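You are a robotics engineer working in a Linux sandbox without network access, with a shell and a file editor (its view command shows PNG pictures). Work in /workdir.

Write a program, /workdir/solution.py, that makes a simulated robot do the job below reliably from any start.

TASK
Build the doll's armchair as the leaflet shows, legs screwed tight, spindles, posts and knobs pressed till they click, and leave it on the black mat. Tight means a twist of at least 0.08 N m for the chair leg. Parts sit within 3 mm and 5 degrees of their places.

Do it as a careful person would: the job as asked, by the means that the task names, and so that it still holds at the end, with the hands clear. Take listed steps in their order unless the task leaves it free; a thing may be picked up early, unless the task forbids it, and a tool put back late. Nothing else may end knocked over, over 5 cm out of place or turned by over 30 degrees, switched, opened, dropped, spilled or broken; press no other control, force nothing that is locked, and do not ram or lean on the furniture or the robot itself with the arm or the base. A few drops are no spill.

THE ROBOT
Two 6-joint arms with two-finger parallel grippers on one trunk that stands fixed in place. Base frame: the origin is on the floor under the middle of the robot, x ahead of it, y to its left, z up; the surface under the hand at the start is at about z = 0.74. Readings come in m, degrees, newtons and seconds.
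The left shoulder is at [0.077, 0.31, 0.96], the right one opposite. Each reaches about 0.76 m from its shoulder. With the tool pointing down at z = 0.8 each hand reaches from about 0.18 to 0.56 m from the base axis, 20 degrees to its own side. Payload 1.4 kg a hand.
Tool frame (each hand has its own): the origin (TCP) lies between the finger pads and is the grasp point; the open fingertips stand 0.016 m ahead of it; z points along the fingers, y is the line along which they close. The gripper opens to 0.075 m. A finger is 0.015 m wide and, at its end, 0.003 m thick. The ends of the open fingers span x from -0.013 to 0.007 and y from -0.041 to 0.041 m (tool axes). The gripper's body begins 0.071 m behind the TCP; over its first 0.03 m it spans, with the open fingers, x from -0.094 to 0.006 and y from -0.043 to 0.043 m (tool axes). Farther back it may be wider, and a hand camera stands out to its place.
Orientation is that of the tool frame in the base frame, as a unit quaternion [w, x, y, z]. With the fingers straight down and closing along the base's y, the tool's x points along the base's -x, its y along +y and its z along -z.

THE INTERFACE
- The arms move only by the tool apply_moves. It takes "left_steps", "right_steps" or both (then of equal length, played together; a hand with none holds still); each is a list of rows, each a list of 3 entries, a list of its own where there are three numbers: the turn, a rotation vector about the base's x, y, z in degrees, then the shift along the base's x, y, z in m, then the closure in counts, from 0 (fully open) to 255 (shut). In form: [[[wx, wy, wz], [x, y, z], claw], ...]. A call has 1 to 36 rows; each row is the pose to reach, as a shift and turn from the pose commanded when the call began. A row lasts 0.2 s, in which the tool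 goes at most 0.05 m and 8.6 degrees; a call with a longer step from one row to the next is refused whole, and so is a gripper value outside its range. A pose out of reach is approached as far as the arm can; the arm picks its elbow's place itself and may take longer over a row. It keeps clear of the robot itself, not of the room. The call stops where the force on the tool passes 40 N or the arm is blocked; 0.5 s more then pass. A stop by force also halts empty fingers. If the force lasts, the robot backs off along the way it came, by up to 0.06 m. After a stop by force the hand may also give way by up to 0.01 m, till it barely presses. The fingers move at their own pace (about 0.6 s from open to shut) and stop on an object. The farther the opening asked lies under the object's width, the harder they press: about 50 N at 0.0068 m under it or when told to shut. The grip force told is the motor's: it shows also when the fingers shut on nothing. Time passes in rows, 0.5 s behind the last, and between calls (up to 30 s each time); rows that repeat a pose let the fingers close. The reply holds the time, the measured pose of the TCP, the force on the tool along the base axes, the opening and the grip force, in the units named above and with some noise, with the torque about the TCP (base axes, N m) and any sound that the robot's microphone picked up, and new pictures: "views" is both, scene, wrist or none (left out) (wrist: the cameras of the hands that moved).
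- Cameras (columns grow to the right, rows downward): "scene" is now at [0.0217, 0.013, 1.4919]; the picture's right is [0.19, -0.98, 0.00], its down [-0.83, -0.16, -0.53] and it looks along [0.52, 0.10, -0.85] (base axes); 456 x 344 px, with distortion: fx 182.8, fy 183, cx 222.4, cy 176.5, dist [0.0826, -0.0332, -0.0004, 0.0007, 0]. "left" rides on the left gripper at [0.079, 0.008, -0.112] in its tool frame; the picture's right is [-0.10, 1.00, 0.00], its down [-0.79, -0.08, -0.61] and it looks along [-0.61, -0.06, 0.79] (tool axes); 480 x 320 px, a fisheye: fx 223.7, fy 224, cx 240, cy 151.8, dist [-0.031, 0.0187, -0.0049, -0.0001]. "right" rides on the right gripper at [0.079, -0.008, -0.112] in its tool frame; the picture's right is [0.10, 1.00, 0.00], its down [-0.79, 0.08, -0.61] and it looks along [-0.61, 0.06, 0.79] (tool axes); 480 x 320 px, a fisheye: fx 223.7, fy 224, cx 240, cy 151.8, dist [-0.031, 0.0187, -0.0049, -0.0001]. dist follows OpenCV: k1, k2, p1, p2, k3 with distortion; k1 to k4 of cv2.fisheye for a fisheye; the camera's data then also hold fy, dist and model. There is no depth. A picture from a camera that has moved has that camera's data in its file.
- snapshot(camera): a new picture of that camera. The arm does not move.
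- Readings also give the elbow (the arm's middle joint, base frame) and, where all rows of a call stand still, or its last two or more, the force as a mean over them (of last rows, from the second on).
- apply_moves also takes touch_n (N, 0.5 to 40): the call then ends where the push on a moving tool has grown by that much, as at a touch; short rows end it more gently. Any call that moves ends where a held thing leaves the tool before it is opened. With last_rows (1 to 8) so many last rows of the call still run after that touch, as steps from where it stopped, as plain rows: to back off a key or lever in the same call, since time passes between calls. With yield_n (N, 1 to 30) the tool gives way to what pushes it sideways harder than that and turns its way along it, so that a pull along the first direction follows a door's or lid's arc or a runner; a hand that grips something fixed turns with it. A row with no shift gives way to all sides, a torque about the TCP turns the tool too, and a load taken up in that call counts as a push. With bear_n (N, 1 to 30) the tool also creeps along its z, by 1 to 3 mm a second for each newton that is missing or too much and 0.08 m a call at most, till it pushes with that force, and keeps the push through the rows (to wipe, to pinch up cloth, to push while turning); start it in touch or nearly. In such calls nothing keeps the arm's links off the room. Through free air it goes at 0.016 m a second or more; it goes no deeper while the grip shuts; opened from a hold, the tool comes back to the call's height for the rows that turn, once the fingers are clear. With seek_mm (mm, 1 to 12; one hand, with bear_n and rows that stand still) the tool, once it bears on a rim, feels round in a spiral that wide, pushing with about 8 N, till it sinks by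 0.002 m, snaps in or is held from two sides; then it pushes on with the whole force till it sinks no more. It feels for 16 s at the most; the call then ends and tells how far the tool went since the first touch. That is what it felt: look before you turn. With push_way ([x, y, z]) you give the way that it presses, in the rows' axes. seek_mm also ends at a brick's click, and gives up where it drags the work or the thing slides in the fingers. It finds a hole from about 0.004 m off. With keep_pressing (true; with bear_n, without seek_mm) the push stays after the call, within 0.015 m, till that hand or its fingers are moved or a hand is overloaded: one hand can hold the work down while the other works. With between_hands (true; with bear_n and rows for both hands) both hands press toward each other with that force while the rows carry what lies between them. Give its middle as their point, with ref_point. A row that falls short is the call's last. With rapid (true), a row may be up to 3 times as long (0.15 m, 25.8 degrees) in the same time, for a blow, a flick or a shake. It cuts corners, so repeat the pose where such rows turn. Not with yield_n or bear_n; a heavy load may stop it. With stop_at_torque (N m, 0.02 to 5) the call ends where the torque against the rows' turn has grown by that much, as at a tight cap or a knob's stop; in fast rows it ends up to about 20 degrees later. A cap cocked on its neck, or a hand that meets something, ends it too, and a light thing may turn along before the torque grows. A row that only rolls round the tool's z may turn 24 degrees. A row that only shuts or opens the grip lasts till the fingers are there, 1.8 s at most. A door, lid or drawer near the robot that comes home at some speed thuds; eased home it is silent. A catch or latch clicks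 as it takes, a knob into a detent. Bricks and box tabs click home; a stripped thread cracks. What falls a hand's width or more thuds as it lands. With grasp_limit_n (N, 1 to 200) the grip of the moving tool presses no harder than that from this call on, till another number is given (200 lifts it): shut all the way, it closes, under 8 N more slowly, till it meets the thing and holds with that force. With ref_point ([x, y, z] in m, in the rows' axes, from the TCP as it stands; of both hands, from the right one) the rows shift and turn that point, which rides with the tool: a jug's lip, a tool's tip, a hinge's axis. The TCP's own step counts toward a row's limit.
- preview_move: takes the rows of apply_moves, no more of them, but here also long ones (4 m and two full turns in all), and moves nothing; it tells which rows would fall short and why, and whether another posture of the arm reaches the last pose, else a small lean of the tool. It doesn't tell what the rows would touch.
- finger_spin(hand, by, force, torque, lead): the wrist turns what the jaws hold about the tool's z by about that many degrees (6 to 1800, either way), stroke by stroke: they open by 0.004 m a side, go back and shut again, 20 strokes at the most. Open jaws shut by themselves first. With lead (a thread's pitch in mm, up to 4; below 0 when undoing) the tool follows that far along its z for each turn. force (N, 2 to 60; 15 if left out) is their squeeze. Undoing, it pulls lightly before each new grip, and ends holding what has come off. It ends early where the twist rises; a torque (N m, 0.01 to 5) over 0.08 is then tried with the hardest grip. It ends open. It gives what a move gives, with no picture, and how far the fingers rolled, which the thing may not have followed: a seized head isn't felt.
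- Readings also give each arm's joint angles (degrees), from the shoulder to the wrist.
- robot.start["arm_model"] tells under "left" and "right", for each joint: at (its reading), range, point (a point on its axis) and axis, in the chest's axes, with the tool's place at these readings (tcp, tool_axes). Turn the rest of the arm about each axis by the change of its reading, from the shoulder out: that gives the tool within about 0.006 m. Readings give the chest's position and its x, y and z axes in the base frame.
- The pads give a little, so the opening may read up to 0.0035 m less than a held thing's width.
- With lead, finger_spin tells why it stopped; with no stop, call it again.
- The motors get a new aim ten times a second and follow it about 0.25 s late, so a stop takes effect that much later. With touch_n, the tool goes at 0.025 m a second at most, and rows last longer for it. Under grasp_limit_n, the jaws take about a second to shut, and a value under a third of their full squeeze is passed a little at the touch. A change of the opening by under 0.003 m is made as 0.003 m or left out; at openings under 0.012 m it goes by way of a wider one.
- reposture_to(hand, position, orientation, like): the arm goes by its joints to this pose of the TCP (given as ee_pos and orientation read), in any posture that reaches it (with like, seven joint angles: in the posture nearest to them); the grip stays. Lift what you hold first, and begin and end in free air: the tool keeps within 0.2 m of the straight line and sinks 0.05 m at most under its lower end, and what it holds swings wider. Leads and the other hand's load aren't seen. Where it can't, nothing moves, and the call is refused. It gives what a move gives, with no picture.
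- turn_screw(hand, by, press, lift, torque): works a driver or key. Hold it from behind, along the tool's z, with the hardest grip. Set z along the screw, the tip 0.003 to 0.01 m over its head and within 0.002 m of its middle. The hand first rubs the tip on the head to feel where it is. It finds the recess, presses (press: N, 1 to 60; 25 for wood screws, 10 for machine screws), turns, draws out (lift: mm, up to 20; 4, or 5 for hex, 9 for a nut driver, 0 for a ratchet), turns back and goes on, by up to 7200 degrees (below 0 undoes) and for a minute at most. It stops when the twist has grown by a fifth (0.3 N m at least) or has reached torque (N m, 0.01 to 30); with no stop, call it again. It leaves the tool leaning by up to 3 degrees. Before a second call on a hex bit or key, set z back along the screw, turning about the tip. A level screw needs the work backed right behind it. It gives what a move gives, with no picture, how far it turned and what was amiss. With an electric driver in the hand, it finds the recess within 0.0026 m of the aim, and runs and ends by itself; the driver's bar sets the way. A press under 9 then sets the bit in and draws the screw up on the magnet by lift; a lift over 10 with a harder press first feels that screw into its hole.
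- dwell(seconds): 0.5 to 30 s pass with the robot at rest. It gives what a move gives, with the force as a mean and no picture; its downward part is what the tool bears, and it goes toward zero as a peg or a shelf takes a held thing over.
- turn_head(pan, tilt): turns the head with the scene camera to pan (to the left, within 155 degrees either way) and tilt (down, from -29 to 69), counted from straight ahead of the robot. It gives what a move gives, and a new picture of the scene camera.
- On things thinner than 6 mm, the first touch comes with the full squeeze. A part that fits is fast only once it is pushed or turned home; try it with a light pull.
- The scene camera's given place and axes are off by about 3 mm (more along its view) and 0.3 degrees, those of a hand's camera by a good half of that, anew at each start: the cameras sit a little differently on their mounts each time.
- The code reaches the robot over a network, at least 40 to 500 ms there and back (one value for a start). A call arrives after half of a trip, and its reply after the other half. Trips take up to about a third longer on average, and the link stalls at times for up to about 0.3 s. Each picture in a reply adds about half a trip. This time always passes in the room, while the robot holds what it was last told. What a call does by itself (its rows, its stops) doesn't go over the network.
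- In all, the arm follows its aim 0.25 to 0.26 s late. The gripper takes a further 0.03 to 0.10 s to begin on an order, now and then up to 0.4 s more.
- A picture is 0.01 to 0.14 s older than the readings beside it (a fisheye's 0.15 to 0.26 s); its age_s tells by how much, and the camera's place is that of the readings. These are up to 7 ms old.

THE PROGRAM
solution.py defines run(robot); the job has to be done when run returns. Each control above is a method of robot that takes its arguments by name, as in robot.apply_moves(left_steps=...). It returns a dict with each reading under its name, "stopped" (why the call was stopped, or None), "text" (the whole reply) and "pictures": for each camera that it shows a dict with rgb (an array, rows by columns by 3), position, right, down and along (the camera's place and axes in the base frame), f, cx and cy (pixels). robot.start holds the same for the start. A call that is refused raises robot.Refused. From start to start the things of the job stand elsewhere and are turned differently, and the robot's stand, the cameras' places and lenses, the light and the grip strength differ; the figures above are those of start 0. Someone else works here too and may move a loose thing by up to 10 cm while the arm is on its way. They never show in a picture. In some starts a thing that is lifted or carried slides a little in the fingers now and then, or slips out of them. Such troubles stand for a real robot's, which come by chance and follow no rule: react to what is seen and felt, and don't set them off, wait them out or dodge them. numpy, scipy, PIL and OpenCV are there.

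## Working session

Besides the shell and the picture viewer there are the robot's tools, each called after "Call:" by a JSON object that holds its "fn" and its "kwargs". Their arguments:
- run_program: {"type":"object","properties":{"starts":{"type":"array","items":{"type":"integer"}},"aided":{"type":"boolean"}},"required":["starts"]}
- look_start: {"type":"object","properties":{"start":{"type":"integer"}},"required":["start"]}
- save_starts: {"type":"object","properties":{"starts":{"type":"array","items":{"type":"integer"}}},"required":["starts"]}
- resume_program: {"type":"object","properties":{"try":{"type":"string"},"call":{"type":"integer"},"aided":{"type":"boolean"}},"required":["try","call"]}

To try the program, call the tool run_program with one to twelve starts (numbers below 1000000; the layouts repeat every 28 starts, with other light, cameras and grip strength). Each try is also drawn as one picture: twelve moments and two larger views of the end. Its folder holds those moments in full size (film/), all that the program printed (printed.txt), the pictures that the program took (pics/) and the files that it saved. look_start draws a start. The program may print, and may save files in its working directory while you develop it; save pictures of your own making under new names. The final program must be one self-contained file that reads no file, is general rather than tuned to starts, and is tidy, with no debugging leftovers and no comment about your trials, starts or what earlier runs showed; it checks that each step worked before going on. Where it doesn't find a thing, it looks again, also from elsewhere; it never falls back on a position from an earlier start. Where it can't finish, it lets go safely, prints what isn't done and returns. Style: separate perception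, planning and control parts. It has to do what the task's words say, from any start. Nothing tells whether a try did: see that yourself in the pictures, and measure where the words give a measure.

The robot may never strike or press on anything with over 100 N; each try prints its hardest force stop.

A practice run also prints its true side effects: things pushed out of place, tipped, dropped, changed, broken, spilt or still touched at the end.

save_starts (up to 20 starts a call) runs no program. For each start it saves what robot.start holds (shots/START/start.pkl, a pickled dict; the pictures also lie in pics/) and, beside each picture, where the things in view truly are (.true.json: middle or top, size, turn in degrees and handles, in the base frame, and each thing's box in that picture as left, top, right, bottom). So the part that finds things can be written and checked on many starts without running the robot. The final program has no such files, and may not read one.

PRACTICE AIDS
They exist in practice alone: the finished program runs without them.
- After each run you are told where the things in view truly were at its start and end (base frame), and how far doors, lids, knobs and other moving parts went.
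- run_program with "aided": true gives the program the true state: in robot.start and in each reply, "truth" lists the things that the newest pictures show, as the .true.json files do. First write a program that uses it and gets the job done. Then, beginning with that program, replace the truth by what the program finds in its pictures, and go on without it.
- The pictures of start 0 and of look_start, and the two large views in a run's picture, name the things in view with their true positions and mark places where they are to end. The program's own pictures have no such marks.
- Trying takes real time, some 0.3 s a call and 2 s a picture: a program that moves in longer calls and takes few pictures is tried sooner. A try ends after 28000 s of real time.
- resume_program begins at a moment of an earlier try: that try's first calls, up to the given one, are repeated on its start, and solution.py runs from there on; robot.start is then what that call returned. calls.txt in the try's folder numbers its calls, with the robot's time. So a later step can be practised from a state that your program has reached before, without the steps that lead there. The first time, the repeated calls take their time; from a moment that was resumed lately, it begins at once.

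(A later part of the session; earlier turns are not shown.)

```bash
cd /workdir && cat src/f_grasping.py
```

```text
# ======================================================================================
# Planning: how to hold each part, where to set it down for a new grip, and where to look from.
# ======================================================================================

BACK_OFF = 0.048
LIFT = 0.035
FINGER_GAP = 0.009
RELEASE_GAP = 0.005
REGRIP_COST = 3.0
AWKWARD = 1.0
GOOD_ENOUGH = 0.25


class Grip(NamedTuple):
    """The tool's pose on a part. A grip that is not square to the part serves only to move it to a better place."""
    pose: np.ndarray
    width: float
    cost: float
    square: bool = True


class Site(NamedTuple):
    """Where a part is taken or left: its pose, how far it must rise to be free, and the fingers' gap to it."""
    pose: np.ndarray
    lift: float
    gap: float = FINGER_GAP
    cost: float = 0.0


class Move(NamedTuple):
    """One carry. The poses are the part's, turned about its axis to suit the grip."""
    hand: Hand
    grip: Grip
    source: Site
    target: Site
    last: bool


def grip_on(point, width, cost, lean, bearing=0, pad=(-2, 0, 4)):
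    """The tool, leaning from a part's -z towards a bearing, with a point of its pads at a point of the part."""
    return Grip(tool_pose(millimetres(point), bearing, lean) @ pose(-millimetres(pad)), width / 1000, cost)


def rod_grips(name, *holds):
    """Grips round a turned part. A hold is a height, a cost and some leans; the steep leans are for a part that lies."""
    shape, grips = SHAPES[name][0], []
    for height, cost, leans in holds:
        radius = 1000 * shape.radius_at(height / 1000)
        for lean in leans:
            pad = (-1, 0, 18 - radius if abs(lean) >= 60 else 4)
            grips.append(grip_on((0, 0, height), 2 * radius, cost + (abs(lean - 10) / 50) ** 2, lean, pad=pad))
    housing = Thing("housing", HOUSING, np.eye(4))
    return [grip for grip in grips if housing.clearance(carry(inverse(grip.pose), shape.probes[:, :3])).min() > 0.008]


def board_grips(points, width, bearings, leans):
    """Grips across a board, with the fingertips just above its underside."""
    return [grip_on((x, y, 2.5 + 16 * math.cos(math.radians(lean)) + 5 * math.sin(math.radians(abs(lean)))), width,
                    cost + (abs(lean - 10) / 50) ** 2, lean, bearing, pad=(0, 0, 0))
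            for x, y, cost in points for lean in leans for bearing in bearings]


GRIPS = {"leg": rod_grips("leg", (56, 0, (0, 15, 30, 45, 60, 90, -90))),
         "spindle": rod_grips("spindle", (118, 0, (-20, 10, 20, 30, 40, 50, 60)), (60, 0.3, (70, 90, -90))),
         "tall post": rod_grips("tall post", (132, 0, (-20, 10, 20, 30, 40, 50, 60)), (85, 0.3, (70, 90, -90))),
         "short post": rod_grips("short post", (64, 0, (-20, 10, 20, 30, 40, 50, 60)), (38, 0.3, (70, 90, -90))),
         "arm": board_grips([(-8, 0, 0), (-28, 0, 1), (22, 0, 1), (-48, 0, 2), (48, 0, 2)], 28, (0, 180), (-20, 0, 20, 30, 37, 43, 49)),
         "crest": board_grips([(0, 0, 0)] + mirrored([(0, 30, 1), (0, 62, 2)]), 20, (90,), (-20, 0, 20, 30, 40, 49, 60)),
         "knob": [grip_on((0, 0, 9.5), 19, ((abs(lean) - 50) / 50) ** 2, lean, pad=(-1, 0, 8.5))
                  for lean in (30, 45, 60, 75, 90, 105, 120, -60, -75, -90, -105)]}
SPINS = {name: turns(2, np.arange(0, 360, SYMMETRY[name] or 15)) for name in SHAPES}


def strain(hand, q):
    """How awkward a posture is; infinite if the arm cannot take it. Postures in which there has just been trouble count as awkward."""
    free = leeway(q)
    awkward = 3 / np.maximum(free, 1) + 0.15 * (q[..., 5] / 90) ** 2 + 0.3 * (q[..., 4] / 70) ** 2
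    for shunned in hand.shunned:
        awkward += np.exp(-((q - shunned) ** 2).sum(-1) / 15 ** 2)
    return np.where(free > 2, awkward, np.inf)


def tightness(room):
    return np.where(room > 0.001, 0.004 / np.maximum(room, 0.001), np.inf)


def stations(tools, lift):
    """For tool poses at a site: those, the poses backed off along the fingers, and the lifted ones."""
    return np.array([tools, tools @ shift(z=-BACK_OFF / 2), tools @ shift(z=-BACK_OFF), shift(z=lift / 2) @ tools, shift(z=lift) @ tools])


def posture_cost(hand, q):
    """What the postures at the stations of a site cost. At the site itself, the joints need room for corrections."""
    return strain(hand, q).max(0) + (5 / leeway(q[0]).clip(1)) ** 2


def rough_cost(hand, tools, lift):
    """About what it costs to take or leave a part with these tool poses if nothing is in the way."""
    lowest = carry(tools, millimetres([(98, 0, -100), (-94, 0, -63), (0, 43, -63), (0, -43, -63), (0, 0, 14)]))[..., 2].min(-1)
    cost = np.full(len(tools), np.inf)
    on = lowest > TABLE
    cost[on] = posture_cost(hand, hand.rough_joints(stations(tools[on], lift)[::2])) + tightness(0.03)
    return cost


def best_hold(world, part, hand, grip, site):
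    """The cost of holding a part like this at a site, and the site with the turn of the part and the gap that suit best."""
    poses = site.pose @ SPINS[part.name]
    poses, best = poses[np.isfinite(rough_cost(hand, poses @ grip.pose, site.lift))], (np.inf, site)
    tools = stations(poses @ grip.pose, site.lift)
    rough = posture_cost(hand, hand.joints_for(tools)) + tightness(0.03) if len(poses) else []
    for gap, extra in ((site.gap, 0), (0.45 * site.gap, 1.0)):
        if len(poses) and best[0] > rough.min() + extra:
            space = Space(world, hand, grip.width + 2 * gap, world.assembly(part), others=[], bare=True)
            room = space.clearance_at(tools.reshape(-1, 4, 4)).reshape(tools.shape[:2]).min(0)
            cost = rough + extra + tightness(room) - tightness(0.03)
            best = min(best, (cost.min(), site._replace(pose=poses[cost.argmin()], gap=gap)), key=lambda hold: hold[0])
    return best


def resting_places(world, part):
    """Free places on the bench where a part may be set down, in all its turns: the handiest ones, and some near where it is."""
    shape, sites = part.shapes[0], []
    things = [thing for thing in world.surroundings() if thing not in (part, world.mat, world.bench, world.border)]
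    spots = vec([(x, y, TABLE + 0.01) for x in np.arange(0.255, 0.6, 0.035) for y in np.arange(-0.42, 0.43, 0.035)])
    off_mat = np.abs(carry(inverse(world.station.T), spots)[:, :2]).max(1) - MAT_SIDE / 2
    spots = spots[world.on_bench(spots, max(shape.radius + 0.02, 0.06)) & (np.abs(off_mat) > min(shape.radius, 0.02))]
    room = np.min([np.linalg.norm(spots[:, None, :2] - carry(thing.T, thing.probes[:, :3])[:, :2], axis=-1).min(1)
                   for thing in things], axis=0) - shape.radius
    costs = 0.02 / np.maximum(room + 0.03, 0.001) + np.abs(spots[:, 0] - 0.35) + np.abs(np.abs(spots[:, 1]) - 0.15)
    for i in np.union1d(np.argsort(costs)[:28], np.argsort(costs + 10 * np.linalg.norm(spots - part.middle, axis=1))[:8]):
        for rest in RESTS[part.name][:3 if part.name in ("leg", "knob") else 1]:
            for yaw in np.arange(0, 360, 360 if upright_turning(part, rest) else 30):
                sites.append(Site(shift(*spots[i, :2], world.floor_at(spots[i])) @ turn(z=yaw) @ rest, LIFT, cost=costs[i]))
    room = clearance(carry_probes(np.array([site.pose for site in sites]), part.probes), things)
    return [site for site, free in zip(sites, room) if free > 0.018]


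def askew_grips(world, hand, part):
    """The freest grips from above on a part that lies hemmed in, whichever way it points."""
    size, along = np.ptp(part.probes[:, :3], axis=0).max(), part.T[:3, :3] @ part.lengthwise
    points = [part.middle + share * size * along for share in ((-0.25, 0, 0.25) if size > 0.05 else (0,))]
    attitudes = list(itertools.product(range(-150, 151, 10), (-30, -20, -10, 0, 5, 10, 15, 20, 25, 35), (0, 10, -10)))
    tools = np.array([tool_pose(point, bearing, lean) @ turn(x=aslant) @ shift(-0.002) for point in points for bearing, lean, aslant in attitudes])
    tips = millimetres(mirrored([(5, 18, 16), (-5, 18, 16)]))
    rise = world.floor_at(part.middle) + 0.0025 - carry(tools, tips)[..., 2].min(1)
    tools[:, :3, 3] += tools[:, :3, 2] * (rise / tools[:, 2, 2])[:, None]
    balls = carry_probes(inverse(tools) @ part.T, part.probes)
    widths = 2 * ((np.abs(balls[..., 1]) + balls[..., 3]) * (np.abs(balls[..., 0] + 0.004) < 0.013)).max(1)
    cost = np.where(widths < 0.048, rough_cost(hand, tools, LIFT) + 10 * np.abs(tools[:, 2, 1]), np.inf)
    tools, widths, cost = (values[np.isfinite(cost)] for values in (tools, widths, cost))
    if len(tools):
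        space = Space(world, hand, np.median(widths) + FINGER_GAP, [part], others=[], bare=True)
        cost += tightness(space.clearance_at(stations(tools, LIFT)[::2].reshape(-1, 4, 4)).reshape(3, -1).min(0))
    return [Grip(inverse(part.T) @ tools[i], widths[i], 4.0, False) for i in np.argsort(cost)[:4] if np.isfinite(cost[i])]


class Holds:
    """What it costs to hold a part in each way at some sites, the first being where it is. Guesses are made exact as needed."""

    def __init__(self, world, part):
        self.world, self.part, held = world, part, part.state == "held"
        self.options = [(part.parent, part.grip._replace(pose=inverse(part.local), cost=0))] if held else []
        self.options += [(hand, grip) for hand in world.hands for grip in GRIPS[part.name]]
        if part.state == "loose":
            self.options += [(hand, grip) for hand in world.hands for grip in askew_grips(world, hand, part)]
        self.sites, self.costs, self.exact = [], np.zeros((len(self.options), 0)), {}
        self.add([Site(part.T, LIFT)])
        if held:
            self.costs[0, 0], self.costs[1:, 0], self.exact[0, 0] = -1, np.inf, self.sites[0]

    def add(self, sites):
        """Take up more sites. Gives their numbers."""
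        poses = np.array([site.pose for site in sites])[:, None] @ SPINS[self.part.name]
        guesses = [rough_cost(hand, (poses @ grip.pose).reshape(-1, 4, 4), sites[0].lift).reshape(len(sites), -1).min(1)
                   + grip.cost / 2 + GOOD_ENOUGH for hand, grip in self.options]
        self.sites, self.costs = self.sites + sites, np.hstack([self.costs, guesses])
        return np.arange(len(self.sites))[-len(sites):]

    def are_exact(self, *entries):
        """Whether the costs of these pairs of option and site are exact. If not, one more of them is made so."""
        for option, site in entries:
            if (option, site) not in self.exact:
                cost, self.exact[option, site] = best_hold(self.world, self.part, *self.options[option], self.sites[site])
                self.costs[option, site] = cost + self.options[option][1].cost / 2
                return False
        return True

    def move(self, option, site, last):
        return Move(*self.options[option], self.exact[option, 0], self.exact[option, site], last)

    def direct(self, *sites):
        """The least cost of keeping one grip at these sites, and that option."""
        while True:
            total = self.costs[:, sites].sum(1)
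            if not np.isfinite(total.min()) or self.are_exact(*[(total.argmin(), site) for site in sites]):
                return total.min(), total.argmin()

    def detour(self, places, target=None, limit=np.inf):
        """The best carry to a place from which a new grip leads on, to a target if one is given; None if that costs over a limit."""
        distances = [length(origin(place.pose) - self.part.position) for place in places]
        risks = np.outer([1 if grip.square else 20 for _, grip in self.options], distances)
        extra, places = vec([place.cost for place in places]), self.add(places)
        while True:
            there = self.costs[:, :1] + self.costs[:, places] + risks
            onward = self.costs[:, places] + (0 if target is None else self.costs[:, [target]])
            total = there.min(0) + np.minimum(onward.min(0), 30 + extra) + extra
            best = total.argmin()
            first, second = there[:, best].argmin(), onward[:, best].argmin()
            if total[best] >= limit:
                return None
            if self.are_exact((first, 0), (second, target or 0), (first, places[best]), (second, places[best])):
                return self.move(first, places[best], False)


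def plan_carry(world, part, target):
    """The first carry on the best way to a site: straight there, or by a place for a new grip. A held part keeps its grip."""
    holds = Holds(world, part)
    target = holds.add([target])[0]
    holds.costs[[not grip.square for _, grip in holds.options], target] = np.inf
    cost, option = holds.direct(0, target)
    if cost > REGRIP_COST + 2 and np.isfinite(holds.direct(target)[0]):
        if move := holds.detour(resting_places(world, part), target, cost - REGRIP_COST):
            return move
    if np.isfinite(cost):
        return holds.move(option, target, True)
    if part.state == "held":
        return Move(part.parent, part.grip, Site(part.T, LIFT), Site(part.taken_from, LIFT), False)
    raise Stuck(f"no way to bring the {part.name} to its place")


def plan_clearing(world, part):
    """A carry to a better place for a loose part that the built chair would make hard to get at; None if that is of no use."""
    holds, later = Holds(world, part), world.foreseen()
    if part.state != "held" and not Holds(later, part).direct(0)[0] > holds.direct(0)[0] + 1.5:
        return None
    later.parts += [other for other in world.parts if other not in later.parts]
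    return holds.detour([place for place in resting_places(later, part) if length(origin(place.pose) - world.station.position) > 0.22])


def viewpoint(world, hand, point, others=None, distance=0.2, across=None, part=None):
    """A free tool pose from which a hand's camera sees a point, or a part that is there; if a direction is given, from across that."""
    tools, costs = [], []
    for bearing, elevation, aside, reach in itertools.product(range(-120, 121, 15), (20, 35, 50, 65, 80), (-25, 0, 25), (0.85, 1.1, 1.4)):
        T = tool_pose((0, 0, 0), bearing + aside, max(72 - elevation, 2))
        sight = tool_pose((0, 0, 0), bearing, 90 - elevation)[:3, 2]
        tools.append(pose(point - distance * reach * sight - carry(T, origin(hand.camera.local))) @ T)
        alike = 0 if across is None else math.cos(math.radians(bearing - heading(across))) ** 2
        costs.append(2 * reach + 1.5 * alike + abs(elevation - 40) / 50 + abs(aside) / 200)
    tools = np.array(tools)
    costs += strain(hand, hand.rough_joints(tools)) + 0.3 * np.linalg.norm(origin(tools) - hand.position, axis=1)
    costs[origin(tools)[:, 2] < TABLE + 0.055] = np.inf
    space = Space(world, hand, others=others)
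    hiding = [thing for thing in space.obstacles if part not in thing.lineage() and thing.clearance(point[None])[0] > 0.001]
    around, best, most = point + np.outer(np.linspace(-0.005, 0.009, 5), (0, 0, 1)), None, 0
    for some in np.array_split(np.argsort(costs), 25):
        some = some[np.isfinite(costs[some])]
        for T in tools[some][space.clearance_at(tools[some]) > 0.02] if len(some) else []:
            count = in_sight(origin(T @ hand.camera.local), around, hiding).sum()
            if count == len(around):
                return T
            if count > most:
                best, most = T, count
    return best


def plan_strokes(world, leg):
    """The hand, the grip and the widest range of turns in which a leg on its stud can be turned."""
    angles, plans = np.arange(0, 360, 5), []
    for hand, grip in itertools.product(world.hands, GRIPS["leg"][:4]):
        tools = leg.T @ turns(2, angles) @ grip.pose
        q = hand.rough_joints(np.array([tools, tools @ shift(z=-0.02)]))
        free = (leeway(q) > 4).all(0) & (np.abs(q[0, :, 4]) < 65) & (q[0, :, 2] > 44)
        space = Space(world, hand, grip.width + 2 * FINGER_GAP, [leg], others=[], bare=True)
        free[free] = space.clearance_at(tools[free]) > 0.012
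        for first in np.flatnonzero(free & ~np.roll(free, 1)):
            span = angles[np.roll(free, -first).argmin() - 1]
            used = min(span, 170)
            plans.append((used / (1 + grip.cost), hand, grip, angles[first] + (span + used) / 2, used))
    for _, hand, grip, first, span in sorted(plans, key=lambda plan: -plan[0]):
        angles = [angle for angle in np.arange(first, first - span - 1, -5)
                  if leeway(hand.joints_for(leg.T @ turn(z=angle) @ grip.pose)) > 3]
        runs = np.split(angles, np.flatnonzero(np.diff(angles) < -5) + 1)
        run = max(runs, key=len)
        if len(run) > max(4, span / 10):
            return hand, grip, run[0], run[0] - run[-1]
    raise Stuck("no room to turn a leg")


# ======================================================================================
# Planning: turning the chair over. By a leg it is laid on its side; by the seat's edge it is stood up.
# ======================================================================================

CHAIR_MIDDLE = millimetres(0, 0, -20)
HOVER = 0.01
FORK_OPENING = 0.04
SIDES = (0, 90, 180, 270)


class Turnover(NamedTuple):
    """A carry of the chair along a path of its poses. If it is stood up, it ends on two feet, tipped by some degrees."""
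    cost: float
    hand: Hand
    grip: Grip
    path: np.ndarray
    tipped: float = 0.0


def cheapest(options):
    return sorted((option for option in options if np.isfinite(option.cost)), key=lambda option: option.cost)


def hovering(world, rotations, middles):
    """Poses of the chair, turned like this and with its middle over these points, in which it just touches the mat."""
    balls = world.balls(world.chair)
    poses = rotations.copy()
    poses[..., :2, 3] = middles[..., :2] - (rotations[..., :3, :3] @ CHAIR_MIDDLE)[..., :2]
    poses[..., 2, 3] = MAT_TOP - (rotations[..., 2, :3] @ balls[:, :3].T - balls[:, 3]).min(-1)
    return poses


def turnover_paths(world, rotvec, ends, swivels, swivel_first):
    """Paths on which the chair turns about one of its own axes, swivels about the vertical and comes to end points."""
    share = np.linspace(0, 1, 13)
    moved, tipped = np.clip([2.4 * share - 0.2, 2 * share - 1] if swivel_first else [1.2 * share - 0.1] * 2, 0, 1)
    start = carry(world.chair.T, CHAIR_MIDDLE)
    tips = np.array([pose(rotation=world.chair.T[:3, :3]) @ turn(*rotvec * part) for part in tipped])
    paths = hovering(world, turns(2, np.outer(swivels, moved)) @ tips, start + (ends - start)[:, None] * moved[:, None])
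    paths[:, 0] = world.chair.T
    paths[:, 1:-1, 2, 3] += HOVER + 0.025 * (1 - tipped[1:-1]) * swivel_first
    return paths


def path_costs(hand, grip, paths):
    """How awkward it is to carry the chair along each of some paths."""
    q = hand.rough_joints(np.concatenate([paths[:, :1] @ grip.pose @ shift(z=-BACK_OFF), paths @ grip.pose], 1))
    steps = np.abs(np.diff(q, axis=1)).max((1, 2))
    return strain(hand, q).max(1) + (6 / leeway(q).min(1).clip(1)) ** 2 + np.where(steps < 50, steps / 100, np.inf)


def is_free(world, option, exits):
    """Whether the hand and the chair touch nothing on a path, nor the hand when it is backed off at some of its poses."""
    space = Space(world, option.hand, option.grip.width + 2 * FINGER_GAP, world.assembly(world.chair), others=[], bare=True)
    tools = option.path @ option.grip.pose
    if space.clearance_at(np.concatenate([tools, tools[exits] @ shift(z=-BACK_OFF)])).min() < 0.006:
        return False
    room = clearance(carry_probes(option.path, world.balls(world.chair)), space.obstacles)
    return room[1:].min() > min(0.01, room[0] - 0.001)


def stances(world):
    """Upright poses of the chair with all its feet on the mat, and how hard the rest of the job is in each."""
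    offsets = np.linspace(-0.044, 0.044, 9)
    middles = vec([world.station.position + (x, y, 0) for x in offsets for y in offsets])
    yaws = turns(2, np.arange(-75, 61, 15))
    poses = hovering(world, np.repeat(yaws, len(middles), 0), np.tile(middles, (len(yaws), 1)))
    feet = carry(inverse(world.station.T) @ poses, millimetres([(x, y, 0) for x, y in STUDS]))
    edge = MAT_SIDE / 2 - np.abs(feet[..., :2]).max((1, 2))
    poses, costs = poses[edge > 0.016][::2], 0.02 / edge[edge > 0.016][::2]
    for seating in sum(UPPER_SEATINGS[1:], []):
        places, hardness = (poses @ seating.pose)[:, None] @ SPINS[seating.name][::3], []
        for hand, grip in itertools.product(world.hands, GRIPS[seating.name]):
            if grip.cost < AWKWARD:
                cost = rough_cost(hand, (places @ grip.pose).reshape(-1, 4, 4), seating.mouths[0] + 0.02)
                hardness.append(cost.reshape(len(poses), -1).min(1) + grip.cost + 2 * (hand is not world.hand_for(seating.name)))
        costs += np.min(hardness, axis=0).clip(0, 20) / 2
    return poses, costs


def lying_side(chair):
    """For the chair on its side: the bearing, in its own axes, of the seat's edge that is uppermost."""
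    return 90 * round(heading(chair.T[2, :3]) / 90) % 360


def tipped_back(side, angle):
    """The upright chair, in its own axes, tipped so that one side rises and the feet of the other stay down."""
    return turn_about(turn(z=side)[:3, :3] @ millimetres(-70 if side % 180 else -63, 0, -118), turn(z=side - 90)[:3, 0] * angle)


def lowering(chair, tool, side, tipped):
    """The chair's pose on its four feet, and the tool's way there while the raised edge of the seat rests on one finger."""
    poses = chair @ inverse(tipped_back(side, tipped)) @ np.array([tipped_back(side, angle) for angle in np.linspace(tipped, 0, 4)])
    edge = carry(poses, turn(z=side)[:3, 0][None] * 0.08 + (0, 0, -0.018))[:, 0]
    return poses[-1], [shift(z=tipped / 5000) @ pose(point - edge[0]) @ tool for point in edge[1:]]


def landings(world, goals, side):
    """The free ways to set the chair on two feet by one edge of its seat, the best first. Their paths are the last pose alone."""
    rim, (poses, costs), options = turn(z=side) @ shift(0.074 if side % 180 else 0.067, 0, -0.009), goals, []
    for hand in world.hands:
        space = Space(world, hand, FORK_OPENING, world.assembly(world.chair), others=[], bare=True)
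        for slant, roll, tipped in itertools.product((-20, 0, 20), (90, -90), (12, 20, 24)):
            grip, tilt = Grip(rim @ turn(z=slant) @ turn(y=-90) @ turn(z=roll), 0.018, abs(slant) / 40), tipped_back(side, tipped)
            low = lowering(tilt, tilt @ grip.pose, side, tipped)[1][-1]
            tools = poses[:, None] @ np.array([tilt @ grip.pose, low, low @ shift(z=-0.035)])
            cost = costs + grip.cost + tipped / 30 + strain(hand, hand.rough_joints(tools)).max(1)
            some = np.argsort(cost)[:min(30, np.isfinite(cost).sum())]
            room = space.clearance_at(tools[some].reshape(-1, 4, 4)).reshape(-1, 3).min(1)
            options += [Turnover(cost[i] + extra, hand, grip, poses[i:i + 1] @ tilt, tipped)
                        for i, extra in zip(some, 2 * tightness(room - 0.004))]
    return cheapest(options)


def plan_standing(world, ways, tried=120):
    """How to stand up the chair that lies on its side, by one of the first so many landings; None if there is no way."""
    options = []
    for way in ways[:tried]:
        end = way.path[-1]
        rotvec = swing(end[2, :3], world.chair.T[2, :3])
        swivels = wrap(heading(end[:3, 0]) - heading((world.chair.T @ turn(*rotvec))[:3, 0])) + vec(0, 360, -360)
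        swivels = swivels[np.abs(swivels) < 215]
        paths = turnover_paths(world, rotvec, np.tile(carry(end, CHAIR_MIDDLE), (len(swivels), 1)), swivels, True)
        costs = way.cost + path_costs(way.hand, way.grip, paths) / 2 + np.abs(swivels) / 300
        options += [way._replace(cost=cost, path=path) for cost, path in zip(costs, paths)]
    return next((option for option in cheapest(options)[:tried // 3] if is_free(world, option, [0])), None)


def leg_carries(world, legs, rotvec):
    """Free ways, the best first, to take the chair by one of some legs to the mat's middle, tipping it about an axis of its own."""
    ends, swivels = map(vec, zip(*[(world.station.position + (x, y, 0), swivel) for x in (-0.035, 0, 0.035) for y in (-0.035, 0, 0.035)
                                   for swivel in range(-60, 61, 20)]))
    paths = turnover_paths(world, rotvec, ends, swivels, not rotvec.any())
    costs = np.abs(swivels) / 100 + 8 * np.linalg.norm(origin(paths[:, -1])[:, :2] - world.station.position[:2], axis=1)
    options, reached, upright = [], [], world.chair.T[2, 2] > 0
    for leg, hand in itertools.product(legs, world.hands):
        space = Space(world, hand, 0.023 + 2 * FINGER_GAP, [world.occupant(leg)], others=[], bare=True)
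        for lean, bearing in itertools.product((-60, -45, 45, 60), range(0, 360, 30)):
            grip = grip_on((0, 0, 54), 23, 0.3 * (lean < 0), lean + 180 * upright, bearing)
            grip = grip._replace(pose=leg.pose @ grip.pose)
            if space.clearance_at(stations(world.chair.T @ grip.pose, 0)[:3]).min() > 0.006:
                options += [Turnover(cost, hand, grip, path) for cost, path in zip(costs + grip.cost + path_costs(hand, grip, paths), paths)]
    for option in cheapest(options)[:400 * len(legs)]:
        if not any(np.allclose(option.path[-1], end) for end in reached) and is_free(world, option, [0, -1]):
            reached.append(option.path[-1])
            yield option


def plan_from(world, carried, plan, *arguments):
    """A plan for the chair as it will lie after some carry."""
    now, world.chair.local = world.chair.local, carried.path[-1]
    onward = plan(world, *arguments)
    world.chair.local = now
    return onward


def plan_laying(world, ways):
    """How best to lay the upturned chair on its side, given the landings for each side; None if there is no way.

    The chair hangs from the leg that its weight tightens.
    """
    plans = []
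    for side in sorted((side for side in ways if ways[side]), key=lambda side: ways[side][0].cost):
        if plans and min(plan.cost for plan in plans) < ways[side][0].cost + 2:
            break
        downward, axis = turn(z=side + 180)[:3, 0], turn(z=side + 90)[:3, 0]
        leg = min(LEG_SEATINGS, key=lambda seating: origin(seating.pose) @ (downward - axis))
        for tried, option in enumerate(leg_carries(world, [leg], axis * SIDE_ANGLE), 1):
            onward = plan_from(world, option, plan_standing, ways[side])
            plans += [option._replace(cost=option.cost + onward.cost)] if onward else []
            if tried == 12 or onward and tried >= 4:
                break
    return min(plans, key=lambda plan: plan.cost, default=None)


def plan_shifting(world, ways):
    """How to move the upturned chair to where it can be laid on its side; None if there is no way."""
    options = itertools.islice(leg_carries(world, LEG_SEATINGS, np.zeros(3)), 25)
    return next((option for option in options if plan_from(world, option, plan_laying, ways)), None)


def plan_turnover(world):
    """The next carry that brings the chair nearer to standing on the mat."""
    goals, upward = stances(world), world.chair.T[2, 2]
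    if upward < -0.9:
        ways = {side: landings(world, goals, side) for side in SIDES}
        turnover = plan_laying(world, ways) or plan_shifting(world, ways)
    elif upward < 0.9:
        turnover = plan_standing(world, landings(world, goals, lying_side(world.chair)), 900)
    else:
        turnover = next(leg_carries(world, LEG_SEATINGS, np.zeros(3)), None)
    if turnover is None:
        raise Stuck("no way to stand the chair on the mat")
    return turnover
```

```bash
cd /workdir && cat src/d_world.py
```

```text
# ======================================================================================
# Perception: what the program believes about its hands, the workplace and the parts.
# ======================================================================================

BACKLASH = vec(0.13, 0.06, 0.06, 0.1, 0.1, 0.08)
USUAL_POSTURE = vec(0, 30, 90, 30, 0, 0)
STRETCHED = vec(0, 70, 20, 50, 0, 0)
FOUND = 0.45


def widen(doubt, more):
    return np.linalg.cholesky(doubt @ doubt.T + more @ more.T + 1e-14 * np.eye(6))


class Misreading:
    """A Kalman filter for how far a hand truly is from where its motors read it, as a twist in the tool's axes."""

    LOCAL = spread(tilt=0.25, yaw=0.25, xy=0.0012, z=0.0012)
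    TOOL = spread(tilt=2.5, yaw=2.5, xy=0.002, z=0.002)
    BASE = spread(tilt=0.3, yaw=0.4, xy=0.003, z=0.002)
    RANGE = 25.0

    def __init__(self, linkage):
        self.linkage, self.last = linkage, USUAL_POSTURE
        self.mean = np.zeros(self.features(self.last).shape[1])
        self.covariance = np.eye(len(self.mean))

    def features(self, q):
        """How the twist depends on the unknowns, at some joint angles or at each of a stack."""
        T, J, angle = self.linkage.tool(q), self.linkage.jacobian(q), np.radians(q)
        of_base, to_tool, of_tool = (np.tile(np.eye(6), q.shape[:-1] + (1, 1)) for _ in range(3))
        of_base[..., 3:, :3] = np.cross((origin(T) - self.linkage.foot)[..., None, :], np.eye(3))
        to_tool[..., :3, :3] = to_tool[..., 3:, 3:] = T[..., :3, :3].swapaxes(-1, -2)
        per_degree = np.radians(to_tool @ J)
        waves = [0.6 + 0 * q, 0.6 * np.sin(angle), 0.6 * np.cos(angle), 0.25 * np.sin(2 * angle), 0.25 * np.cos(2 * angle),
                 1.2 * J[..., 5, :]]
        return np.concatenate([of_tool @ self.LOCAL, of_tool @ self.TOOL, to_tool @ of_base @ self.BASE]
                              + [per_degree * wave[..., None, :] for wave in waves], -1)

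    def _kept(self, q):
        """How much of each unknown carries over from the last posture to these joint angles."""
        kept = np.ones(q.shape[:-1] + self.mean.shape)
        kept[..., :6] = 0.97 * np.exp(-np.linalg.norm(q - self.last, axis=-1, keepdims=True) / self.RANGE)
        return kept

    def _moved_to(self, q):
        kept = self._kept(q)
        return kept * self.mean, np.outer(kept, kept) * self.covariance + np.diag(1 - kept ** 2)

    def twist(self, q):
        return (self.features(q) @ (self._kept(q) * self.mean)[..., None])[..., 0]

    def doubt(self, q):
        H = self.features(q)
        return np.linalg.cholesky(H @ self._moved_to(q)[1] @ H.T)

    def learn(self, q, twist, doubt):
        """Take over what a picture made of the expected twist."""
        H, (mean, covariance) = self.features(q), self._moved_to(q)
        before = H @ covariance @ H.T
        gain = covariance @ H.T @ np.linalg.inv(before)
        self.mean = mean + gain @ (twist - H @ mean)
        self.covariance = covariance - gain @ (before - doubt @ doubt.T) @ gain.T
        self.last = q


class Hand(Frame):
    """An arm and its gripper. The frame is the true pose of the tool."""

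    def __init__(self, side, reply):
        super().__init__(np.eye(4))
        self.side, self.linkage = side, Linkage(side)
        self.misreading = Misreading(self.linkage)
        self.held, self.q, self.shunned, self.wariness = None, None, [], 0.0
        self.read(reply)
        mount = inverse(self.reading) @ View.reported(reply["pictures"][side])
        self.camera = Frame(mount, spread(0.2, 0.2, 0.0018, 0.0018), self)

    def read(self, reply):
        quaternion = np.roll(reply[self.side + "_orientation"], -1)
        motors = self.linkage.joints(pose(reply[self.side + "_ee_pos"], Rotation.from_quat(quaternion).as_matrix()))
        self.q = motors if self.q is None else np.clip(self.q, motors - BACKLASH, motors + BACKLASH)
        self.reading = self.linkage.tool(self.q)
        self.width = reply[self.side + "_gripper_width"]
        self.force = vec(reply.get(self.side + "_mean force", reply[self.side + "_wrist_force"]))
        self.torque = vec(reply[self.side + "_ft_torque"])
        self.local, self.doubt = self.reading @ self.error_at(self.q), self.misreading.doubt(self.q)
        self.things = self.body(self, self.q, self.width)

    def body(self, tool, q, width):
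        """The fingers, the housing, the camera's case and the links, for a tool frame and its joint angles."""
        frames = self.linkage.links(q)
        things = [Thing("finger", shapes, shift(y=sign * width / 2), parent=tool) for sign, shapes in FINGERS.items()]
        things += [Thing("housing", HOUSING, np.eye(4), parent=tool), Thing("camera", CAMERA, np.eye(4), parent=tool)]
        return things + [Thing("link", shapes, frames[joint] @ place) for joint, place, shapes in LINKS]

    def body_at(self, T, width):
        return self.body(Frame(T), self.rough_joints(T), width)

    def sees(self, point, within=0.35):
        sight = carry(inverse(self.camera.T), point)
        return length(sight) < within and angle_between(sight, vec(0, 0, 1)) < 45

    def learn(self):
        self.misreading.learn(self.q, twist_of(inverse(self.reading) @ self.local), self.doubt)

    def error_at(self, q):
        return pose_of(self.misreading.twist(q))

    def rough_joints(self, T):
        """About what the joints read when the tool is truly at this pose, or at each of a stack."""
        return self.linkage.joints(T @ inverse(self.error_at(USUAL_POSTURE)))

    def joints_for(self, T):
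        q = self.rough_joints(T)
        for _ in range(2):
            q = self.linkage.joints(T @ inverse(self.error_at(np.where(np.isnan(q), STRETCHED, q))))
        return q


class Part(Thing):
    """A part of the kit. Its state is unseen, racked, loose, held or mounted.

    It is done once it is fast in its place. It is elusive if it has just been missed although it was there.
    """

    def __init__(self, name, local=None, parent=None, state="unseen"):
        super().__init__(name, SHAPES[name], np.eye(4) if local is None else local, np.zeros((6, 6)), parent)
        self.state = state
        self.turned, self.pressed, self.done, self.elusive, self.taken_from, self.grip = 0.0, 0, False, False, None, None

    @property
    def middle(self):
        return carry(self.T, self.shapes[0].centre)

    @property
    def lengthwise(self):
        return np.eye(3)[np.ptp(self.shapes[0].probes[:, :3], axis=0).argmax()]

    @property
    def pins(self):
        """The points at which the part meets the chair, in its own axes."""
        return vec([shape.centre for shape in self.shapes if isinstance(shape, Hole) and shape.normal[2] < 0] or [(0, 0, 0)])

    def doubt_on_bench(self, **sizes):
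        return seen_from(pose(-self.middle) @ self.T, spread(**sizes))

    def drift(self):
        """How the part may have moved unseen since the last picture."""
        if self.state == "held":
            turned = 4.0 if self.name == "knob" else 1.0 if self.name == "seat" else 0.35
            return seen_from(self.local, np.diag(np.r_[np.radians([turned, max(turned, 1.0), turned]), 0.0008, 0.0002, 0.0008]))
        if self.state == "loose":
            return self.doubt_on_bench(tilt=0.1, yaw=1.0, xy=0.0015, z=0.0002)
        return spread(tilt=0.4, xy=0.0004, z=0.0002)


class World:
    def __init__(self, reply):
        self.hands = [Hand(side, reply) for side in ("left", "right")]
        self.station = Frame(shift(z=TABLE))
        self.head = None
        self.mat, self.bench, self.border = (Thing(name, shapes, np.eye(4), parent=self.station) for name, shapes in
                                             (("mat", MAT), ("bench", BENCH), ("border", BENCH_BORDER)))
        self.leaflet = Thing("leaflet", LEAFLET, shift(0.17), parent=self.station)
        self.pedestal = Thing("pedestal", PEDESTAL, np.eye(4))
        self.racks, self.parts = [], [Part(name) for name in ("seat", "arm", "arm", "crest", "knob", "knob")]
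        self.chair = self.parts[0]
        for middle, (depth, width, height), foot, pitch, rods in RACKS:
            rack = Thing("rack", [Board(oblong(depth, width), 0, height, "rack")], shift(*millimetres(middle)), parent=self.station)
            self.racks.append(rack)
            self.parts += [Part(name, pose(millimetres(0, pitch * (i - (len(rods) - 1) / 2), foot)), rack, "racked")
                           for i, name in enumerate(rods)]

    def other(self, hand):
        return self.hands[hand is self.hands[0]]

    def assembly(self, part):
        """A part and all that is mounted on it."""
        return [other for other in self.parts if part in other.lineage()]

    def balls(self, part):
        """Balls that stand for a part and all that is mounted on it, in its own axes."""
        return np.vstack([carry_probes(inverse(part.T) @ other.T, other.probes) for other in self.assembly(part)])

    def hand_for(self, name):
        """The hand on the side where the spare parts of a kind are."""
        sides = [part.position[1] for part in self.parts if part.name == name and part.state in ("racked", "loose")]
        return self.hands[bool(sum(sides) < 0)]

    def occupant(self, seating):
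        """The part that is in a place on the chair, home or not; None if there is none."""
        for part in self.parts:
            if part.name == seating.name and part.state in ("held", "mounted"):
                offset = carry(inverse(self.chair.T @ seating.pose), part.position)
                if length(offset[:2]) < 0.012 and offset[2] < seating.mouths[0] - 0.003:
                    return part
        return None

    def surroundings(self):
        fixtures = [self.mat, self.bench, self.border, self.leaflet, self.pedestal] + self.racks
        return fixtures + [part for part in self.parts if part.state != "unseen"]

    def foreseen(self):
        """The world as it may be near the end: the racks are empty, and the chair stands anywhere on the mat."""
        later, chair = copy.copy(self), Part("seat", self.station.T, state="loose")
        chair.shapes = CHAIR_ROOM
        later.parts = [chair] + [part for part in self.parts[1:] if part.state == "loose"]
        return later

    def scene(self, view):
        """All that may show in a view."""
        return self.surroundings() + view.bodies

    def view(self, name, picture):
        """A view. That of a hand's camera holds only until a hand is moved; that of the scene camera keeps."""
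        if name == "scene":
            view = View(picture, np.eye(4), parent=self.head)
            view.bodies = [thing for hand in self.hands for thing in hand.body(Frame(hand.T), hand.q, hand.width)]
        else:
            view = View(picture, np.eye(4), parent=self.hands[name == "right"].camera)
            view.bodies = [thing for hand in self.hands for thing in hand.things if (thing.name, hand.side) != ("camera", name)]
        return view

    def match(self, views, hands, subjects):
        """Fit hands and parts to views. The workplace and the racked rods are the landmarks."""
        matched = [self.mat, self.bench] + self.racks + [part for part in self.parts if part.state == "racked"]
        matched += [part for part in self.parts if part not in matched and any(s in part.lineage() for s in subjects)]
        return fit(hands + subjects, [(view, matched, self.scene(view)) for view in views])

    def track(self, pictures, subjects=(), least=FOUND):
        """Bring the hands and these parts up to date with new pictures. Gives the parts that are not about where they were."""
        views, subjects = [self.view(name, picture) for name, picture in pictures.items()], list(subjects)
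        hands = [hand for hand in self.hands if any(hand in frame.lineage() for frame in views + subjects)]
        priors = [(frame, frame.local, frame.doubt) for frame in hands + subjects]
        missing = []
        for boldness in (1, 6, 0) if priors else ():
            for frame, local, doubt in priors:
                frame.local = local
                frame.doubt = doubt if frame in hands else widen(doubt, frame.drift() * (boldness if frame in missing else 1))
            sought = [part for part in subjects if boldness or part not in missing]
            outlines = self.match(views, hands, sought)
            if boldness:
                missing = [part for part in sought if share_found(outlines, self.assembly(part)) < least / (1 + part.elusive)]
            if not missing:
                break
        for hand in hands:
            hand.learn()
        return missing

    def calibrate(self, hand, picture):
        """Find how a camera sits on its hand, from the fingers in its picture."""
        view = self.view(hand.side, picture)
        tips = [Thing("finger", finger.shapes[:2], finger.local, parent=hand) for finger in hand.things[:2]]
        return fit([hand.camera], [(view, tips, self.scene(view))])

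    def survey(self, picture):
        """Find the workplace and the leaflet in a picture of the scene camera. Tells whether that worked."""
        self.head = Frame(View.reported(picture), spread(0.3, 0.3, 0.003, 0.005))
        view = self.view("scene", picture)
        self.station.local, self.station.doubt = pose(find_mat(view)), spread(yaw=2, xy=0.008)
        landmarks = [self.mat, self.bench] + self.racks + [part for part in self.parts if part.state == "racked"]
        found = fit([self.head, self.station], [(view, landmarks, self.scene(view))], 4)[0].support()[0] > 0.5
        tried = []
        for y, yaw in itertools.product((-0.08, 0, 0.08), (-9, 9)):
            self.leaflet.local, self.leaflet.doubt = shift(0.215, y) @ turn(z=yaw), spread(yaw=5, xy=0.03)
            outline = fit([self.leaflet], [(view, [self.leaflet], self.scene(view))], 4)[0]
            tried.append((np.prod(outline.support()), self.leaflet.local))
        self.leaflet.local = max(tried, key=lambda trial: trial[0])[1]
        return found

    def evidence(self, view, part, name=None):
        """Where a view shows the material of a part, or that of the parts of some name on it."""
        scene = [thing for thing in self.scene(view) if thing not in self.assembly(part)] + [Thing("beyond", BEYOND_BENCH, self.station.T)]
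        return Evidence(view, scene, SHAPES[name or part.name][0], TABLE + 0.01)

    def is_gone(self, part, view):
        """Whether a view shows bare bench where a loose part is believed to lie."""
        return self.evidence(view, part).likeness(part.shapes[0], part.T[None])[0] < -0.3

    def on_bench(self, points, margin=0.0):
        local = carry(inverse(self.station.T), points)[..., :2]
        return ((local > BENCH_SPAN[0] + margin) & (local < BENCH_SPAN[1] - margin)).all(-1)

    def bench_spots(self):
        """Points all over the bench in front of the leaflet at which a small part may lie."""
        spots = carry(self.station.T, [(x, y, 0.01) for x in np.arange(-0.21, 0.3, 0.015) for y in np.arange(-0.465, 0.47, 0.015)])
        free = np.min([thing.clearance(spots) for thing in self.surroundings()], axis=0) > 0.007
        behind, beside, _ = carry(inverse(self.leaflet.T), spots).T
        return spots[free & ((behind < 0) | (np.abs(beside) > 0.22))]

    def floor_at(self, point):
        return MAT_TOP if np.abs(carry(inverse(self.station.T), point)[:2]).max() < MAT_SIDE / 2 else TABLE

    def stands_on_mat(self):
        feet = carry(inverse(self.station.T) @ self.chair.T, millimetres([(x, y, -118) for x, y in STUDS]))
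        return self.chair.T[2, 2] > 0.99 and np.abs(feet[:, :2]).max() < MAT_SIDE / 2 - 0.005

    def have_room(self, part, points):
        """At which of some points the middle of a part would not be inside something else."""
        others = self.racks + [other for other in self.parts if other.state != "unseen" and other is not part]
        return np.min([other.clearance(points) for other in others], axis=0) > 0.004

    def guesses(self, part, evidence, near=None, within=1.0):
        """The likeliest ways for a part to lie where a view shows its material."""
        shape, found = part.shapes[0], []
        for rank, rest in enumerate(RESTS[part.name]):
            spots = evidence.view.on_level(evidence.pixels, TABLE + carry(rest, shape.centre)[2])
            spots = spots[self.on_bench(spots) & (near is None or np.linalg.norm((spots - near)[:, :2], axis=1) < within)]
            pitch = max(0.003, shape.radius / 18)
            spots = spots[np.unique(np.round(spots / pitch), axis=0, return_index=True)[1]]
            spots = spots[self.have_room(part, spots)]
            yaws = turns(2, np.arange(0, 180, 7.5 if shape.radius > 0.02 else 45))
            for some in np.array_split(spots, 1 + len(spots) // 100) if len(spots) else []:
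                poses = (np.array([shift(x, y, self.floor_at((x, y, 0))) for x, y, _ in some])[:, None] @ yaws @ rest).reshape(-1, 4, 4)
                scores = evidence.likeness(shape, poses) - 0.02 * rank - 0.1 * ~self.on_bench(origin(poses), 0.025)
                found += [(scores[i], poses[i]) for i in scores.reshape(len(some), -1).argmax(1) + len(yaws) * np.arange(len(some))]
        return sorted(found, key=lambda guess: -guess[0])

    def candidates(self, part, view, near=None, within=1.0):
        """Poses at distinct places where a view seems to show a part, the likeliest first."""
        found, middle = [], part.shapes[0].centre
        for score, T in self.guesses(part, self.evidence(view, part), near, within):
            if score > 0.3 and all(length(carry(T, middle) - carry(other, middle)) > 0.018 for other in found):
                found.append(T)
        return found

    def identify(self, part, view, guesses):
        """Try the ways in which a part may lie about some guessed poses, and keep the one that suits the view best.

        Gives the share of its outline that is found then.
        """
        shape, tried = part.shapes[0], []
        sizes = np.ptp(shape.probes[:, :3], axis=0)
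        step, doubt = (180, 4) if sizes.max() > 2 * np.median(sizes) else (30, 10)
        part.state = "loose"
        for guess, (rank, rest) in itertools.product(guesses, enumerate(RESTS[part.name])):
            middle, along = carry(guess, shape.centre), heading(rest[:3, :3] @ part.lengthwise)
            for yaw in heading(guess[:3, :3] @ part.lengthwise) + np.arange(0, 360, 360 if upright_turning(part, rest) else step):
                stand = Frame(shift(*middle[:2], self.floor_at(middle)) @ turn(z=yaw), spread(yaw=doubt, xy=0.005))
                stand.doubt[3, 3] *= 2.5 if step == 180 else 1
                part.parent, part.local = stand, turn(z=-along) @ rest
                share, count = fit([stand], [(view, [part], self.scene(view))], 4)[0].support()
                share *= self.have_room(part, part.middle[None])[0]
                tried.append(((share - 0.5 - 0.03 * (rank > 0)) * count, share * count / (count + 2), part.T))
        _, share, part.local = max(tried, key=lambda trial: trial[0])
        part.parent = None
        part.doubt = part.drift()
        return share

    def find_between_pads(self, part, pictures, swings, slides):
        """Find how a held part has swung and slid, from guesses at both. If it is not found, the old belief stays."""
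        views, parts, before = [self.view(name, picture) for name, picture in pictures.items()], self.assembly(part), part.local
        tried = [(FOUND, before)]
        for angle, x, z in itertools.product(swings, slides, slides):
            part.local = shift(x, 0, z) @ turn(y=angle) @ before
            part.doubt = seen_from(part.local, np.diag(np.r_[np.radians([3, 6, 3]), 0.006, 0.0005, 0.006]))
            tried.append((share_found(fit([part], [(view, parts, self.scene(view)) for view in views], 4), parts), part.local))
        part.local = max(tried, key=lambda trial: trial[0])[1]
        part.doubt = 2 * part.drift()

    def chair_rests(self):
        """The ways in which the chair can lie; it has more of them once it has its legs."""
        count, sides = len(self.assembly(self.chair)), [turn(x=180 - SIDE_ANGLE) @ turn(z=yaw) for yaw in (0, 90)]
        attitudes = [turn(x=180)] * (count <= 5) + [np.eye(4)] * (count >= 5) + sides * (count == 5)
        return [resting(self.balls(self.chair), SHAPES["seat"][0].centre, T) for T in attitudes]

    def chair_guesses(self, views):
        """Distinct poses in which the chair would best cover what some views show of its woods."""
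        seat, found = SHAPES["seat"][0], []
        legs = [carry(part.local, part.probes[:, :3]) for part in self.assembly(self.chair) if part.name == "leg"]
        rim = halo(seat)[np.abs(halo(seat)[:, 2] - seat.centre[2]) < 0.008]
        woods = [(self.evidence(view, self.chair), self.evidence(view, self.chair, "leg")) for view in views]
        for rest in self.chair_rests():
            spots = np.vstack([dark.view.on_level(dark.pixels, MAT_TOP + carry(rest, seat.centre)[2]) for dark, _ in woods])
            spots = np.unique(np.round(spots[self.on_bench(spots, 0.05), :2] / 0.01), axis=0) * 0.01
            places = np.array([shift(x, y, MAT_TOP) for x, y in spots]).reshape(-1, 4, 4)
            for yaw in range(0, 360, 10) if len(places) else []:
                poses = places @ turn(z=yaw) @ rest
                scores = sum(dark.filling(0.9 * seat.probes[:, :3], poses) - 0.5 * dark.filling(rim, poses)
                             + (light.filling(np.vstack(legs), poses) if legs else 0) for dark, light in woods)
                found.append((scores.max(), poses[scores.argmax()]))
        guesses = []
        for _, T in sorted(found, key=lambda guess: -guess[0]):
            if all(gap(T, other)[0] > 0.02 or gap(T, other)[1] > 15 for other in guesses) and len(guesses) < 12:
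                guesses += [T, T @ turn(z=180)]
        return guesses

    def locate_chair(self, views):
        """Search some views for the chair, best liking it turned as before. Tells whether it was found; if not, the old belief stays."""
        chair, parts, before = self.chair, self.assembly(self.chair), self.chair.local
        tried, guesses = [(0.0, chair.state, before)], [before] * (chair.state != "unseen") + self.chair_guesses(views)
        chair.state = "loose"
        for chair.local in guesses:
            chair.doubt = chair.doubt_on_bench(tilt=1.5 * (abs(chair.T[2, 2]) < 0.9) + 0.2, yaw=5, xy=0.007, z=0.0015)
            outlines = fit([chair], [(view, parts, self.scene(view)) for view in views], 4)
            share = share_found(outlines, parts) - 0.04 * gap(before, chair.local)[1] / 180
            tried.append(((share - FOUND) * sum(len(outline.points) for outline in outlines), "loose", chair.local))
        merit, chair.state, chair.local = max(tried, key=lambda trial: trial[0])
        chair.doubt = 2 * chair.drift()
        return merit > 0


def upright_turning(part, T):
    return isinstance(part.shapes[0], Turning) and abs(T[2, 2]) > 0.9
```

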